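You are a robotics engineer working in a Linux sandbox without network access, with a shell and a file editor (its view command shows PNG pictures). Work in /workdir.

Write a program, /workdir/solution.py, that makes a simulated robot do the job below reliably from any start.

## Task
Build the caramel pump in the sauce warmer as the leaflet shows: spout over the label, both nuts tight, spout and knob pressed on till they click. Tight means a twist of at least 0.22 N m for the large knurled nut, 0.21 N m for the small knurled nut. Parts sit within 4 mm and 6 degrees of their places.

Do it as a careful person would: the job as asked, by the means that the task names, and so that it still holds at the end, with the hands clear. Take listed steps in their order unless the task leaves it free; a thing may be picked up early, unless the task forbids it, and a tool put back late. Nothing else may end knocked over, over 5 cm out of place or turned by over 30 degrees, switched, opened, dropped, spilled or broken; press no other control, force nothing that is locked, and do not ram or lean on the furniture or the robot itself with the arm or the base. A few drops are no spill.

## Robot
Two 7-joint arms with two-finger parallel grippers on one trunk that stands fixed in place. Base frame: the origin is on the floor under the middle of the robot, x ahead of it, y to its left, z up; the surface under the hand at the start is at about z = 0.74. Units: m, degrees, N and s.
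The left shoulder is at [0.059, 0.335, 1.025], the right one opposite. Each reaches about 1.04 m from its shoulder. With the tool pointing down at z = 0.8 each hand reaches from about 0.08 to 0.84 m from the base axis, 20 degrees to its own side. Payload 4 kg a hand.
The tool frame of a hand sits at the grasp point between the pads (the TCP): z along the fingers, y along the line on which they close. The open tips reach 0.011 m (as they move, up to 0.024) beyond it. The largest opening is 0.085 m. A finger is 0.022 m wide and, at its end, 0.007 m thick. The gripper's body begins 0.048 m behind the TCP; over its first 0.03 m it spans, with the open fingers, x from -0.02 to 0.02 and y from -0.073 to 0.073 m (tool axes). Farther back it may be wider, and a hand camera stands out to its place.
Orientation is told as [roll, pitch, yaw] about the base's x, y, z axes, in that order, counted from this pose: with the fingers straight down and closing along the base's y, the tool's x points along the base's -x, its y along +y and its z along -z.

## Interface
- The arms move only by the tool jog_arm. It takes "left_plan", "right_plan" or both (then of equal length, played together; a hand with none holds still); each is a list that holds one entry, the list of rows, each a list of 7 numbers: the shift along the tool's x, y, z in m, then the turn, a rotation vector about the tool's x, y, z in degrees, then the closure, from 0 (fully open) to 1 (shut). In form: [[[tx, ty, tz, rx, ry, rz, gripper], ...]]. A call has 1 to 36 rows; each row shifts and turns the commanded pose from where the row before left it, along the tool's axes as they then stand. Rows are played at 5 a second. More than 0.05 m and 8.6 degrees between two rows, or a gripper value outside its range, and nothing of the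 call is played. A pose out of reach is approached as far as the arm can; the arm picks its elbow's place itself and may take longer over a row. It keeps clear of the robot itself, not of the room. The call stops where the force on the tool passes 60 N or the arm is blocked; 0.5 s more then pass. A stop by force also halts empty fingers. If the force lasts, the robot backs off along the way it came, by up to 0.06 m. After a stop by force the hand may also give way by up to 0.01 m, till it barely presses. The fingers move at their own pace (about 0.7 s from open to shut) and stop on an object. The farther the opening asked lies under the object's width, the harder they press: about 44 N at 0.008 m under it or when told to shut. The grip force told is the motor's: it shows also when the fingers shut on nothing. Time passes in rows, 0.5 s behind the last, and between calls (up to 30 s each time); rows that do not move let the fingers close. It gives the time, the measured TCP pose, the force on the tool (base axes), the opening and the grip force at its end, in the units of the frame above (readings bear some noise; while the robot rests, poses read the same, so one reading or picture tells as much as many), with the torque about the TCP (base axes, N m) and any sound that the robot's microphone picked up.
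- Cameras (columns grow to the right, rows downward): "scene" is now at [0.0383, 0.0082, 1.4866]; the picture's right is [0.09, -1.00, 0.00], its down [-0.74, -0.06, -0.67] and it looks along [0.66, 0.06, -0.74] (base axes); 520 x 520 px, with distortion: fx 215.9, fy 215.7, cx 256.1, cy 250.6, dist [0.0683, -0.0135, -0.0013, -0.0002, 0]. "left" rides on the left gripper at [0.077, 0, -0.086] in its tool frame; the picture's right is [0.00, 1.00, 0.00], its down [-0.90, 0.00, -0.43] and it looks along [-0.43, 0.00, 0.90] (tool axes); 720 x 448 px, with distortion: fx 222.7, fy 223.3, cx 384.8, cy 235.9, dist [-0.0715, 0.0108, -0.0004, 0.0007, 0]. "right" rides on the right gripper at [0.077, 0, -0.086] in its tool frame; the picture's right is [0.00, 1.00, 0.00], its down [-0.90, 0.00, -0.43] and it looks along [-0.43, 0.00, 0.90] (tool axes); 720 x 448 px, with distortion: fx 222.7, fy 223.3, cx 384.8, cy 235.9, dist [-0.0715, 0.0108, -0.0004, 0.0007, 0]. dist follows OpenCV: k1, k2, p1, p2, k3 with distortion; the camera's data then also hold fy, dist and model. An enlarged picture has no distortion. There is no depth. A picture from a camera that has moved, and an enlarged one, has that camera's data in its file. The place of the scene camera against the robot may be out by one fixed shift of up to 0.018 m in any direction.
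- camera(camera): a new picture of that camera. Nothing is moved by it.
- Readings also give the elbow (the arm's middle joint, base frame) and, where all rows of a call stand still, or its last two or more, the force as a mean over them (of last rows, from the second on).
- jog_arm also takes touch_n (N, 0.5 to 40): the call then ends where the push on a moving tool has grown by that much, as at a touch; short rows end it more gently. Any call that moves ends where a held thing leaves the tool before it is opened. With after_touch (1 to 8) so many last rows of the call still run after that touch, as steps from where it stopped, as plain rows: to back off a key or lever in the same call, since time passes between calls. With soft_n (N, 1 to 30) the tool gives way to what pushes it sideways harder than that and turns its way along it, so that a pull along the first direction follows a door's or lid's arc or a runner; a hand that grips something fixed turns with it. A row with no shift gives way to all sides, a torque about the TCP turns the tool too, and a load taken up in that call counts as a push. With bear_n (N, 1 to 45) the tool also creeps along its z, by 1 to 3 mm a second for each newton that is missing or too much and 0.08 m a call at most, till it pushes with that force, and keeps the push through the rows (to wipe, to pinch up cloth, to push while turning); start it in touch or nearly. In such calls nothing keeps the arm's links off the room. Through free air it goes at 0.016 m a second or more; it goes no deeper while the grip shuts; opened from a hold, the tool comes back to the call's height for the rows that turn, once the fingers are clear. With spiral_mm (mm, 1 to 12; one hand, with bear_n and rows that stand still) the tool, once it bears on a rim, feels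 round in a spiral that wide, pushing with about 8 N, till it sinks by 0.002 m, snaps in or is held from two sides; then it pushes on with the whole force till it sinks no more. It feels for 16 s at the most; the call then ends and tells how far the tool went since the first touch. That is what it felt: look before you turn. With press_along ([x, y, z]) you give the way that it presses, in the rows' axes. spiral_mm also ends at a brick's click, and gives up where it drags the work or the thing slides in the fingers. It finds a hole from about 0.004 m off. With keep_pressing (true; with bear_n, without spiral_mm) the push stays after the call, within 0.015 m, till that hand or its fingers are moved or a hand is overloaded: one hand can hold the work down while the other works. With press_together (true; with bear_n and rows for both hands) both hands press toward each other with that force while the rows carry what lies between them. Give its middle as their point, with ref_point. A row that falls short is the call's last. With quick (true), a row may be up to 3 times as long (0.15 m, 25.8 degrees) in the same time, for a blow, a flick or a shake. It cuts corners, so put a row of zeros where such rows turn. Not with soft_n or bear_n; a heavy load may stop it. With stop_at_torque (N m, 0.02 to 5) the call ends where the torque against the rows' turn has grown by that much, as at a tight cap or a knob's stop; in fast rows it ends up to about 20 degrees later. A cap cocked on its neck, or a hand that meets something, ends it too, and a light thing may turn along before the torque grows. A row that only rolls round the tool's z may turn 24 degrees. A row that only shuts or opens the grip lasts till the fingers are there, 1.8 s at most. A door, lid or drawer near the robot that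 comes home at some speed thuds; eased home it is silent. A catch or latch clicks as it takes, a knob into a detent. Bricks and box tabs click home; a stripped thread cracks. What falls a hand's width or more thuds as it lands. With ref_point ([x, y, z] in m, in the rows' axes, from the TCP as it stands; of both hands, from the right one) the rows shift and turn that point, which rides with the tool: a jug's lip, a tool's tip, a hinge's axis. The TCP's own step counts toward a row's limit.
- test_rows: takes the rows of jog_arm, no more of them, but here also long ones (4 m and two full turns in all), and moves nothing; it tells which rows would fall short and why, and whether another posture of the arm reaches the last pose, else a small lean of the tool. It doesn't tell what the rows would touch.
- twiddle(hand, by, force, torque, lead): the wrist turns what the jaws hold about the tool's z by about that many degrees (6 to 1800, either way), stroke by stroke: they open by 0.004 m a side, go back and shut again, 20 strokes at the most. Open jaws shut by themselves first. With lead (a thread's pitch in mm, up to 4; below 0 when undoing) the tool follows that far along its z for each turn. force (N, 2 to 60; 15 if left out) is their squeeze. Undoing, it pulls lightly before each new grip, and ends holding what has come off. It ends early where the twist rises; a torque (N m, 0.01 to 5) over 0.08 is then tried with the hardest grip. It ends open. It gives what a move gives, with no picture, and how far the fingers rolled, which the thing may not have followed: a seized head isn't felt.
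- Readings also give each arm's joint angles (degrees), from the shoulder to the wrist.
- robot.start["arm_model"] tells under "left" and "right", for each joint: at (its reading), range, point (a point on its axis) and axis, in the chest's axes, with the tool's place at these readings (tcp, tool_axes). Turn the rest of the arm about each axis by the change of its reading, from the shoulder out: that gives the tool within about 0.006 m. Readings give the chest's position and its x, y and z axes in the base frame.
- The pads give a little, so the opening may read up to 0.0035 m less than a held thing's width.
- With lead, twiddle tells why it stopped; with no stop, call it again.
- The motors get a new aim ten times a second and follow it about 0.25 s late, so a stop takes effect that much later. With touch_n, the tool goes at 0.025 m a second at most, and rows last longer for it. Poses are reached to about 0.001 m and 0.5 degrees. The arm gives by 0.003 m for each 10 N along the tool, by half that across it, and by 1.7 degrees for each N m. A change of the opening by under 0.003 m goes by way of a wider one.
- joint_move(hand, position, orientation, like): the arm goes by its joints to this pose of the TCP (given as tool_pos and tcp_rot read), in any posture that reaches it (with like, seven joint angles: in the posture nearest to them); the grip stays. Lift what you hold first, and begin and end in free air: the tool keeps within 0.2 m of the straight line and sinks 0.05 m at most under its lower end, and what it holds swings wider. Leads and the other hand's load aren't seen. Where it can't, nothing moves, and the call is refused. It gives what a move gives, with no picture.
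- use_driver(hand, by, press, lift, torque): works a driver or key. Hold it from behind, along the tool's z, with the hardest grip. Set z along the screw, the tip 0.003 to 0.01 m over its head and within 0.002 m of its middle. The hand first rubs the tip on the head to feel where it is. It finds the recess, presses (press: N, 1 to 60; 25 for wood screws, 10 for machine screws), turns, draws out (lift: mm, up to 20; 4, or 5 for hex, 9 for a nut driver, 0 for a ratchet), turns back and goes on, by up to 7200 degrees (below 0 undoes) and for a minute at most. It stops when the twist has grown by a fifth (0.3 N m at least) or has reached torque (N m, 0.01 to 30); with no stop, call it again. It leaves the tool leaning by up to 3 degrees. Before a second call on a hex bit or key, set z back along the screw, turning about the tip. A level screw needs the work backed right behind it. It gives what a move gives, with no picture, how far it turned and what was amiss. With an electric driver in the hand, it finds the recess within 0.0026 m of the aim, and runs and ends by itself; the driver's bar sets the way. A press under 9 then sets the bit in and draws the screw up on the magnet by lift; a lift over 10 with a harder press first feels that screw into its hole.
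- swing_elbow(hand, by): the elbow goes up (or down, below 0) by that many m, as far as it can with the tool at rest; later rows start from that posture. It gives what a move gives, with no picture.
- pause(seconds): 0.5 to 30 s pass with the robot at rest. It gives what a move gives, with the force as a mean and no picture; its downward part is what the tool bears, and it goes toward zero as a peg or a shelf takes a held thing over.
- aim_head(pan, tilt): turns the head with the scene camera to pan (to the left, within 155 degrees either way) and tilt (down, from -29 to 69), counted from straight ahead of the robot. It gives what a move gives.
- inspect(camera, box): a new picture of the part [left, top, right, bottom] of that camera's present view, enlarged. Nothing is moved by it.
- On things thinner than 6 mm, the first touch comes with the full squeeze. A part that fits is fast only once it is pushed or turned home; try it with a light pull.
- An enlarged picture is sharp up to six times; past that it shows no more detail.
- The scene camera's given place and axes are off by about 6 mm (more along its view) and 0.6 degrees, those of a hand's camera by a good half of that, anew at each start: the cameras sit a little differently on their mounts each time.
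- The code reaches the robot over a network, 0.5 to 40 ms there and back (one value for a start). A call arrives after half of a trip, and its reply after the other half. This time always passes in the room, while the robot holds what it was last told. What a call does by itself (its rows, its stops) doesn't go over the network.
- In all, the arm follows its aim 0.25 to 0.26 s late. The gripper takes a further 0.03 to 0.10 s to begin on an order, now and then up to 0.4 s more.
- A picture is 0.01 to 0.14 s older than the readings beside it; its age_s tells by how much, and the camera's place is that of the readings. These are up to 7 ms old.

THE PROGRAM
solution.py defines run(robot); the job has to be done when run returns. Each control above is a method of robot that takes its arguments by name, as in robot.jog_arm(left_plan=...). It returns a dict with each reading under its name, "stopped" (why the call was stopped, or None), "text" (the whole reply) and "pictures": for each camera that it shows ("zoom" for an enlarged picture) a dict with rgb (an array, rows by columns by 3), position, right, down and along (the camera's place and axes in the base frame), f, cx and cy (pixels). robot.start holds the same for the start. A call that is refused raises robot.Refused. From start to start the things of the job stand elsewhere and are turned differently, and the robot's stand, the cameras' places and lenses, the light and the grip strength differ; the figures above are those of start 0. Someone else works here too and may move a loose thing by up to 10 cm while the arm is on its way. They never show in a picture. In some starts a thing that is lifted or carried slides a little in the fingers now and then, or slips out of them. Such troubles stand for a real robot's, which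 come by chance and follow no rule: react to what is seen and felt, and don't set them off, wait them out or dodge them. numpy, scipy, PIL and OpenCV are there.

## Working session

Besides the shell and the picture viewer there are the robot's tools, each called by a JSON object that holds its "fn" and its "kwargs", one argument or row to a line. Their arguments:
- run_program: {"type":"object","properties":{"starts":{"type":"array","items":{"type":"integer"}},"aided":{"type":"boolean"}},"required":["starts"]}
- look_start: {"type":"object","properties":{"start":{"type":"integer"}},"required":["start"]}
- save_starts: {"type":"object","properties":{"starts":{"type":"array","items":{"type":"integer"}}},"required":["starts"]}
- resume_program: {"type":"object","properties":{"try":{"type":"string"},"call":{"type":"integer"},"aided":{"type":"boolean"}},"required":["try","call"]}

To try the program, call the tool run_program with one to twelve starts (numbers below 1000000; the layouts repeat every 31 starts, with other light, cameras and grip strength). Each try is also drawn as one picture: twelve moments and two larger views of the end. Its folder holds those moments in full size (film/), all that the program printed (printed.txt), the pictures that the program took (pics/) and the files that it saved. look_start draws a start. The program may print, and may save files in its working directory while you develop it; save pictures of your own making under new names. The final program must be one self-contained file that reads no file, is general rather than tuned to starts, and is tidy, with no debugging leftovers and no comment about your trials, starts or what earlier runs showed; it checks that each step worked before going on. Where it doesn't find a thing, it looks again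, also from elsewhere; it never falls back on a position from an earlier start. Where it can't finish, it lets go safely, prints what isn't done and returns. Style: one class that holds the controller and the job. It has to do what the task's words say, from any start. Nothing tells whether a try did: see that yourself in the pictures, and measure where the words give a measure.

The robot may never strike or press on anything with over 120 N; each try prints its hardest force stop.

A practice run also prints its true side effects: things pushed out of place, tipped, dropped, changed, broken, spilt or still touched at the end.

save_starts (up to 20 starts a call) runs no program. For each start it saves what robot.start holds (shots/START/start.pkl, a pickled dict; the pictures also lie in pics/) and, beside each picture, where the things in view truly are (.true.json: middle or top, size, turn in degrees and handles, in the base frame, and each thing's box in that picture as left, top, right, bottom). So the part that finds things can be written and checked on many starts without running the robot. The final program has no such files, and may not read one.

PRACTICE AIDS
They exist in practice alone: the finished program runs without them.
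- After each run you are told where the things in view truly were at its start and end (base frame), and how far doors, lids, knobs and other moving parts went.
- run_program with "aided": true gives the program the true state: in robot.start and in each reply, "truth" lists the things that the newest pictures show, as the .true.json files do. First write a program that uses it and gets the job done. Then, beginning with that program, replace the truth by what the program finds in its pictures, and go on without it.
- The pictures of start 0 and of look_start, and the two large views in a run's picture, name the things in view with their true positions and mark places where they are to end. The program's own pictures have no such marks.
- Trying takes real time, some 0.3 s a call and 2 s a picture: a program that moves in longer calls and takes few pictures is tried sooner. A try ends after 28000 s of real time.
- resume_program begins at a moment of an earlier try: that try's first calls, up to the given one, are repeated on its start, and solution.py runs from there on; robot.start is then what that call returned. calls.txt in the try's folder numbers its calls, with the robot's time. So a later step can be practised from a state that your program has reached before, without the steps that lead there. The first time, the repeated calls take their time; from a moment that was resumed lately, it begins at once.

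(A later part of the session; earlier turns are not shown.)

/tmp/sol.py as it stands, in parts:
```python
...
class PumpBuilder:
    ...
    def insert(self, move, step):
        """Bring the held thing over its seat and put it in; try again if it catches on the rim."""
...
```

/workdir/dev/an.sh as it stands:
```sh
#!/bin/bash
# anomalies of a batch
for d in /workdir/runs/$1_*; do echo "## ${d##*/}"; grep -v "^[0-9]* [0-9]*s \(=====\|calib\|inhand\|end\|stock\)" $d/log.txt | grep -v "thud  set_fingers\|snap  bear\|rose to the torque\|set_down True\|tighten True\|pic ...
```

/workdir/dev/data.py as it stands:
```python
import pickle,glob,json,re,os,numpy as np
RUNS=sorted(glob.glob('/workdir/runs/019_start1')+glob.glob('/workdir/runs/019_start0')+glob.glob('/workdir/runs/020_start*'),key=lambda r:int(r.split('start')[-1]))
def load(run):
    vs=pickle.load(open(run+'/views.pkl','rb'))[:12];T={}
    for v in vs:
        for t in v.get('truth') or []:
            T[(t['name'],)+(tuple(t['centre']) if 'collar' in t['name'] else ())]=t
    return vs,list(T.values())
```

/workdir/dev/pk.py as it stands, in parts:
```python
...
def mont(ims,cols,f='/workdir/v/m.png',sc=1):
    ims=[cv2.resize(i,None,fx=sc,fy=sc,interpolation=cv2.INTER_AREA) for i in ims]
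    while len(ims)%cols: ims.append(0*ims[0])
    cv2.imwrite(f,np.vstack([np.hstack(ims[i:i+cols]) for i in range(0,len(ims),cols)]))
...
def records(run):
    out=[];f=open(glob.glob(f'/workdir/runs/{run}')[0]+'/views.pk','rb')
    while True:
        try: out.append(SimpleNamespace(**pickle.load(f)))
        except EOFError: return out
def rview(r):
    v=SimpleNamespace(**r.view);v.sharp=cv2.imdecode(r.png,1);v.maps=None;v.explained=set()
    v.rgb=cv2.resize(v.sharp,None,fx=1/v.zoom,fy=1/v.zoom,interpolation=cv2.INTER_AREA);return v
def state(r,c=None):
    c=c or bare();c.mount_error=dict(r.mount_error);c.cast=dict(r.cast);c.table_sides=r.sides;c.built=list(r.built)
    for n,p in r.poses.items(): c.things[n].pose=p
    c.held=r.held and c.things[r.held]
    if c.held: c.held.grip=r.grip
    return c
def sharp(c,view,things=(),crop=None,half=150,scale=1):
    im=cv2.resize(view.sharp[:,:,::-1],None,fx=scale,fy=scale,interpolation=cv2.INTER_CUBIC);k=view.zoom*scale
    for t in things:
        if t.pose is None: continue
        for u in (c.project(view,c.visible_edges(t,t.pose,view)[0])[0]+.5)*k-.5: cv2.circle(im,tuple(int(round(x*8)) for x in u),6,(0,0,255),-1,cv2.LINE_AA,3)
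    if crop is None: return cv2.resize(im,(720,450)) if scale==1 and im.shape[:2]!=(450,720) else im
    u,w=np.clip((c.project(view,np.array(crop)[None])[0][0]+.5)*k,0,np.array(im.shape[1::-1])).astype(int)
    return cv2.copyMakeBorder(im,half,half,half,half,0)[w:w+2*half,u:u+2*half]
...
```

```bash
cd /workdir && dev/an.sh 027 12 | grep -v "^## start8[1]\|balls swapped False" | cut -c1-140 | head -120
```

```text
## 027_start10
51 154s study small ball True 0.58 v1 moved 0 err[0.6 1.1 0.5] tilt 0.0/0
99 236s   ! jog_arm {} stopped in row 10 (right hand): the held thing left the tool; the commanded pose is now th   travel
The body slipped out of the fingers.
99 236s   travel failed insert right [ 688.6 -112.2  985.5] [ 12.  51.   0.  39. -15.  86.  78.] [-2.2, 53.6, -65.3, 67.9, 39.3, 72.2, 32.3]
258 480s   ! jog_arm {} stopped in row 21 (left hand): the held thing left the tool; the commanded pose is now the   travel
The cover slipped out of the fingers.
258 480s   travel failed insert left [ 645.8 -107.2  972.6] [ 42.  53.   0.  40.  14.  72. 135.] [24.5, 53.2, -28.3, 55.4, 35.5, 70.3, 99.7]
381 875s study spout True 0.58 v1 moved 0 err[-1.7  0.4  0. ] tilt 95.5/97
400 916s study spout True 0.59 v1 moved 1 err[-2.1  1.3  0.4] tilt 96.2/97
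## 027_start11
51 155s study spout True 0.53 v2 moved 1 err[ 1.1 -0.8 -0.6] tilt 96.9/97
315 673s lower large nut False h-seat 3.3 [-1.2, -1.1, 6.5]
328 692s lower large nut False h-seat 3.0 [-3.7, -1.7, 5.7]
345 714s lower large nut False h-seat 6.1 [-1.6, 0.1, 5.2]
359 733s lower large nut False h-seat 6.5 [-3.9, 0.4, 6.3]
371 750s lower large nut False h-seat 6.1 [-0.7, -0.9, 6.5]
417 930s study spout True 0.57 v1 moved 0 err[ 1.3 -1.  -0.6] tilt 97.0/97
432 970s study spout True 0.58 v1 moved 1 err[-0.4  1.   0.3] tilt 97.1/97
487 1071s study second collar True 0.57 v1 moved 1 err[0.7 0.2 0.1] tilt 0.0/0
The second collar is no longer where it was.
490 1080s pick second collar False gap 32.0 
## 027_start4
373 864s study spout True 0.54 v1 moved 0 err[ 0.6 -1.3  0.3] tilt 96.2/97
447 1004s   ! jog_arm {'touch_n': 3} touch r7    lower
## 027_start6
53 157s study small ball True 0.58 v1 moved 1 err[-0.7  1.1  0.5] tilt 0.0/0
58 172s study well True 0.72 v2 moved 1 err[ 0.2 -1.  -0. ] tilt 0.1/0 yaw-0.1
407 972s study knob True 0.88 v1 moved 74 err[-0.8 -2.2  0. ] tilt 0.0/0
## 027_start7
332 845s study spout True 0.53 v1 moved 2 err[-1.1 -0.5  0.3] tilt 96.7/97
The second collar is no longer where it was.
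385 962s pick second collar False gap 32.1 
387 966s study second collar False [452.2  10.5 740.1] err[87.2  8.5  0.1] tilt 0.0/0
391 972s study second collar False [364.6   3.  740.1] err[-0.4  1.   0.1] tilt 0.0/0
421 1034s study second collar True 0.20 v2 moved 3 err[ 0.2 -2.3  6.5] tilt 39.3/0
The fingers did not close on the second collar.
459 1110s pick second collar False gap 32.2 
463 1121s study second collar True 0.23 v2 moved 8 err[ 2.1 -2.3  7.8] tilt 38.8/0
The fingers did not close on the second collar.
472 1141s pick second collar False gap 31.9 
## 027_start74
51 166s study spring True 0.61 v2 moved 1 err[0.4 0.4 0.7] tilt 0.0/0
60 187s study well True 0.83 v1 moved 99 err[ 0.4  1.  -0. ] tilt 0.0/0 yaw0.7
184 386s study spring True 0.65 v2 moved 0 err[0.6 0.4 0.6] tilt 0.1/0
361 878s study spout True 0.59 v1 moved 1 err[-1.   1.1  0.3] tilt 96.5/97
## 027_start75
49 154s study spout True 0.48 v1 moved 4 err[ 1.6 -1.5  0.3] tilt 96.4/97
60 178s study well True 0.60 v2 moved 0 err[-0.5 -0.1 -0.1] tilt 0.1/0 yaw-0.5
91 230s study body True 0.85 v2 moved 0 err[-0.7  0.2  0.3] tilt 0.0/0 yaw-0.3
219 427s study plunger True 0.72 v2 moved 1 err[-0.4  0.2  0.2] tilt 0.1/0
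305 562s lower small nut False h-seat 2.7 [-2.3, 0.8, 6.7]
316 575s lower small nut False h-seat 2.8 [-2.6, 1.2, 6.4]
327 588s lower small nut False h-seat 7.1 [-1.1, 1.0, 7.2]
336 598s lower small nut False h-seat 6.9 [-1.4, 1.3, 8.5]
346 610s lower small nut False h-seat 2.6 [-3.3, 0.5, 6.9]
444 972s study spout True 0.47 v1 moved 5 err[-1.5  2.7  0.3] tilt 95.8/97
464 1022s study spout True 0.57 v1 moved 2 err[-2.7 -0.7  0.3] tilt 96.7/97
## 027_start76
53 168s study large ball True 0.58 v1 moved 1 err[-0.1 -0.4  0.1] tilt 0.0/0
63 182s   ! jog_arm {} stopped in row 2 (right hand): the held thing left the tool; the commanded pose is now the   pick
The large ball slipped out of the fingers.
63 182s pick large ball False gap 14.2 
67 189s study large ball True 0.57 v1 moved 5 err[ 0.4 -0.5  0.1] tilt 0.0/15
67 189s plan large ball None
The large ball cannot be taken where it lies.
Stopped, as no hand gets at the large ball. Not done: well, body, small ball, large ball, spring, plunger, cover, small nut, large nut, spou
## 027_start77
374 890s study spout True 0.42 v2 moved 3 err[-4.2 -3.2  6.2] tilt 97.1/102
400 950s   ! jog_arm {'bear_n': 5} stopped in row 5 (left hand): the held thing left the tool; the commanded pose is now the  thud  bear
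The spout slipped out of the fingers.
400 950s lower spout False lost [0.7, -0.3, -0.8]
406 971s study spout True 0.55 v1 moved 1 err[ 0.1 -0.4  0.3] tilt 96.7/97
458 1067s   ! jog_arm {'touch_n': 3} touch r7    lower
## 027_start81
51 155s study second collar True 0.42 v2 moved 2 err[-0.3 -0.3 12.3] tilt 0.0/0
53 160s study spring True 0.45 v1 moved 1 err[ 0.  -0.3 -0. ] tilt 90.0/90
57 165s study small ball True 0.57 v1 moved 0 err[-1.8 -0.1  0.4] tilt 0.0/0
117 282s study small ball True 0.59 v1 moved 0 err[-1.4 -0.2  0.4] tilt 0.0/0
169 356s study spring True 0.53 v2 moved 5 err[2.4 0.8 3.8] tilt 104.0/90
184 380s study spring True 0.42 v1 moved 5 err[-0.4 -1.  -0.1] tilt 90.0/90
353 855s study spout True 0.59 v1 moved 1 err[-2.1 -1.4  0.2] tilt 95.9/97
368 895s study spout True 0.57 v1 moved 0 err[-2.4  0.7  0.4] tilt 96.7/97
400 960s study second collar True 0.43 v2 moved 0 err[-0.1 -0.1 12.2] tilt 0.0/0
The fingers did not close on the second collar.
411 979s pick second collar False gap 31.9 
## 027_start82
51 155s study small ball True 0.56 v1 moved 1 err[-2.6  0.5  0.5] tilt 0.0/0
120 282s study small ball True 0.56 v1 moved 1 err[-2.2  0.8  0.5] tilt 0.0/0
207 411s study plunger True 0.56 v2 moved 1 err[-2.2 -0.1 -0.1] tilt 96.6/96
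The fingers did not close on the plunger.
218 432s pick plunger False gap 16.0 
222 438s study plunger True 0.57 v2 moved 2 err[-2.  -0.1 -0.3] tilt 96.6/96
The fingers did not close on the plunger.
234 468s pick plunger False gap 16.1 
239 485s study plunger True 0.56 v2 moved 2 err[-2.3 -0.3 -0.3] tilt 96.6/96
The fingers did not close on the plunger.
252 515s pick plunger False gap 16.1 
## 027_start9
326 775s study spout True 0.61 v2 moved 1 err[-1.5  1.7 -0.4] tilt 97.2/97
```

```bash
cd /workdir && sed -n '/===== plunger/,/===== cover/p' runs/027_start82/log.txt | cut -c1-130; python3 - <<'E'
import ast
for l in open('/workdir/runs/027_start82/trace.txt'):
    l=ast.literal_eval(l)
    if 208<=l[0]<=218: print(l[0],l[2],l[3],*[v for k,v in l[4].items() if k.split('_',1)[-1] in('tool_pos','opening','wrist_force','finger_force')])
E
for s in 11 75; do grep -A12 "===== $([ $s = 11 ] && echo large || echo small) nut" runs/027_start$s/log.txt | grep -v "did not" | cut -c1-130; done; cat /tmp/r0.txt /tmp/r1.txt | grep "start\(7\|8\|9\)"
```

```text
203 402s ===== plunger cpu 75
207 411s study plunger True 0.56 v2 moved 1 err[-2.2 -0.1 -0.1] tilt 96.6/96
207 411s plan plunger right final [688.4 -59.1 841. ] tilt 7>90 pad [ 0.  0. 82.] 5s
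The fingers did not close on the plunger.
218 432s pick plunger False gap 16.0 
222 438s study plunger True 0.57 v2 moved 2 err[-2.  -0.1 -0.3] tilt 96.6/96
222 438s plan plunger left final [688.4 -59.1 841. ] tilt 7>90 pad [ 0.  0. 82.] 6s
The fingers did not close on the plunger.
234 468s pick plunger False gap 16.1 
239 485s study plunger True 0.56 v2 moved 2 err[-2.3 -0.3 -0.3] tilt 96.6/96
239 485s plan plunger left final [688.4 -59.1 841. ] tilt 7>90 pad [ 0.  0. 82.] 6s
The fingers did not close on the plunger.
252 515s pick plunger False gap 16.1 
257 530s study plunger True 0.61 v1 moved 16 err[-2.4  0.2 -0.2] tilt 97.0/96
257 530s plan plunger right relay [ 420.  -244.   753.8] tilt 17>6 pad [9. 0. 6.] 6s
266 548s pick plunger True gap 14.0 
269 556s   ! jog_arm {'touch_n': 3} stopped in row 6 (right hand): the force on the tool changed by as much as was asked; the    s
271 558s set_down True
273 560s study plunger True 0.69 v1 moved 8 err[-0.6 -0.9 -0.2] tilt 96.9/96
273 560s plan plunger right final [688.4 -59.1 841. ] tilt 47>50 pad [ 0.  0. 46.] 3s
281 576s pick plunger True gap 9.5 
283 583s inhand err[-0.1 -0.8  1.9] tilt 0.4/1
290 592s lower plunger True h-seat 1.2 [0.2, -1.1, 5.2]
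296 603s review plunger True [47. 40. 37. 35.] err[-0.1 -0.5 -0. ] tilt 0.0/0 |body err[-0.8  0.4  0.4] tilt 0.1/0 yaw-0.2
296 603s ===== cover cpu 109
208 travel {} [0.5272, -0.143, 0.799] [-0.9, -0.4, -0.6] 0.0156 0.1
209 snap {'camera': 'right', 'box': [320, 62, 458, 297]}
210 settle {} [0.5268, -0.1439, 0.7986] [-0.5, -0.5, -0.1] 0.0156 0.1
211 settle {} [0.5284, -0.1452, 0.7981] [-0.2, 0.0, -0.2] 0.0156 0.0
212 settle {} [0.528, -0.1465, 0.7972] [1.0, -0.6, 0.2] 0.0156 0.0
213 pick {'touch_n': 6} [0.5301, -0.1468, 0.7699] [-0.6, 0.1, -0.5] 0.0156 0.0
214 settle {} [0.5306, -0.1462, 0.7668] [-0.1, -0.6, 0.1] 0.0156 0.0
215 settle {} [0.5315, -0.1462, 0.7669] [0.1, 0.1, -0.8] 0.0156 0.1
216 set_fingers {} [0.5323, -0.1454, 0.7709] [-1.1, 0.5, 6.1] 0.0 27.3
217 set_fingers {} [0.5321, -0.1455, 0.7711] [0.2, 0.7, -0.2] 0.016 0.0
218 pick {} [0.5276, -0.1468, 0.7985] [0.5, -0.6, 0.0] 0.016 0.1
290 634s ===== large nut cpu 92
292 639s study large nut True 0.86 v1 moved 1 err[-0.1 -0.3  0.1] tilt 0.0/0
292 639s plan large nut right final [688.9 -60.3 864. ] tilt 10>10 pad [0. 0. 9.] 3s
302 654s pick large nut True gap 41.9 
304 659s inhand err[0.2 0.1 2.3] tilt 0.1/1
315 673s lower large nut False h-seat 3.3 [-1.2, -1.1, 6.5]
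328 692s lower large nut False h-seat 3.0 [-3.7, -1.7, 5.7]
345 714s lower large nut False h-seat 6.1 [-1.6, 0.1, 5.2]
359 733s lower large nut False h-seat 6.5 [-3.9, 0.4, 6.3]
277 526s ===== small nut cpu 89
279 530s study small nut True 0.85 v1 moved 0 err[-0.6  0.8  0.1] tilt 0.0/0
279 530s plan small nut left final [573.6 139.8 864. ] tilt 10>10 pad [0. 0. 9.] 2s
294 547s pick small nut True gap 29.4 
296 551s inhand err[-0.3 -0.2  2.1] tilt 0.1/2
305 562s lower small nut False h-seat 2.7 [-2.3, 0.8, 6.7]
316 575s lower small nut False h-seat 2.8 [-2.6, 1.2, 6.4]
327 588s lower small nut False h-seat 7.1 [-1.1, 1.0, 7.2]
336 598s lower small nut False h-seat 6.9 [-1.4, 1.3, 8.5]
/027_start7 llet:94 dard:85 well:71 cver:85 body:90 knob:81 flar:89 slar:85 sout:58 pger:75 lnut:86 snut:65 sing:64 lall:60 sall:65
027_start75 llet:90 dard:81 well:65 cver:83 body:86 knob:79 flar:88 slar:76 sout:49 pger:75 lnut:87 snut:72 sing:52 lall:52 sall:62
```

```bash
cd /workdir && sed -n '/===== spout/,/===== first/p' runs/027_start77/log.txt | cut -c1-150; sed -n '/===== spring/,/===== plunger/p' runs/027_start81/log.txt | cut -c1-150; cat > /tmp/t.py <<'E'
import sys;sys.path.insert(0,'/workdir/dev')
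from pk import *
R=records('027_start77');ims=[]
for r in R:
    if 370<=r.n<=400:
        c=state(r);v=rview(r);t=c.things['spout']
        if r.held: t.pose=r.tool@r.grip
        print(r.n,r.tag[:3]);ims.append(sharp(c,v,[t]))
mont(ims[-6:],3,sc=.66)
E
python3 /tmp/t.py
```

```text
369 876s ===== spout cpu 105
374 890s study spout True 0.42 v2 moved 3 err[-4.2 -3.2  6.2] tilt 97.1/102
374 890s plan spout left final [572.5  41.4 855. ] tilt 17>90 pad [-26.    0.   56.2] 14s
388 930s pick spout True gap 12.5 
391 941s inhand err[-4.1  5.9 -3.2] tilt 0.5/6
400 950s   ! jog_arm {'bear_n': 5} stopped in row 5 (left hand): the held thing left the tool; the commanded pose is now the  thud  bear
The spout slipped out of the fingers.
400 950s lower spout False lost [0.7, -0.3, -0.8]
406 971s study spout True 0.55 v1 moved 1 err[ 0.1 -0.4  0.3] tilt 96.7/97
406 971s plan spout left final [572.5  41.4 855. ] tilt 7>90 pad [-26.    0.   56.2] 3s
418 998s pick spout True gap 12.9 
420 1005s inhand err[-0.4 -0.7 -1.5] tilt 0.3/1
426 1014s   ! jog_arm {'bear_n': 8} None snap  bear
426 1014s lower spout True h-seat -0.4 [0.8, 0.4, 6.8]
432 1025s review spout True [70. 54. 41. 35.] err[-0.5  0.6 -1.8] tilt 0.0/0 |body err[0.1 1.  0.3] tilt 0.2/0 yaw1.4 |plunger err[-1.1  0.8 -0.1] til
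432 1025s ===== first collar cpu 128
165 346s ===== spring cpu 69
169 356s study spring True 0.53 v2 moved 5 err[2.4 0.8 3.8] tilt 104.0/90
169 356s plan spring right final [ 497.5 -270.   752. ] tilt 1>15 pad [ 0.  0. 44.] 2s
178 372s pick spring True gap 21.1 
180 375s   ! jog_arm {'touch_n': 3} stopped in row 4 (right hand): the force on the tool changed by as much as was asked; the    set_down
182 377s set_down True
184 380s study spring True 0.42 v1 moved 5 err[-0.4 -1.  -0.1] tilt 90.0/90
184 380s plan spring right final [687.7 -58.8 841. ] tilt 40>50 pad [ 0.  0. 44.] 3s
192 394s pick spring True gap 24.4 
194 400s inhand err[-0.6 -0.1 -0.6] tilt 0.1/179
200 407s lower spring True h-seat 55.6 [0.5, 0.1, 0.5]
206 418s review spring True [0. 0. 0.] err[ 0.7 -0.8  0.5] tilt 0.0/180 |body err[-0.3  0.4  0.7] tilt 0.1/0 yaw0.1
206 418s ===== plunger cpu 78
372 ['look', 'look_either', 'study']
374 ['look', 'look_either', 'study']
378 ['pick', 'pick', 'bring']
391 ['lower', 'insert', 'insert']
```

View /workdir/v/m.png

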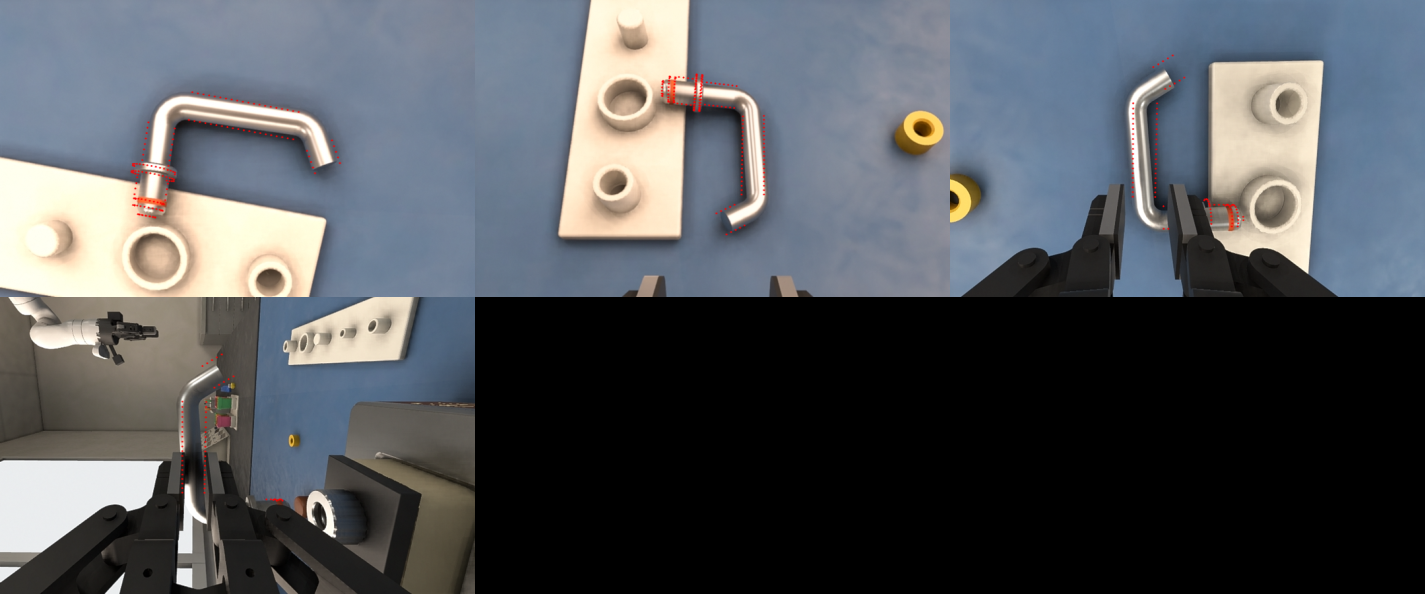

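```bash
cd /workdir && wc -l src/*.py && cat dev/mk.sh
```

```text
  213 src/00_head.py
  279 src/10_models.py
  207 src/20_motion.py
  309 src/30_seeing.py
  200 src/40_finding.py
  169 src/50_planning.py
  162 src/60_handling.py
  134 src/70_job.py
 1673 total
#!/bin/bash
# usage: mk.sh "CFG=dict(...)" [extra.py]
cd /workdir; cat src/*.py dev/log.py $2 > solution.py; echo "$1" >> solution.py; python3 -c "import ast;ast.parse(open('solution.py').read())"
```

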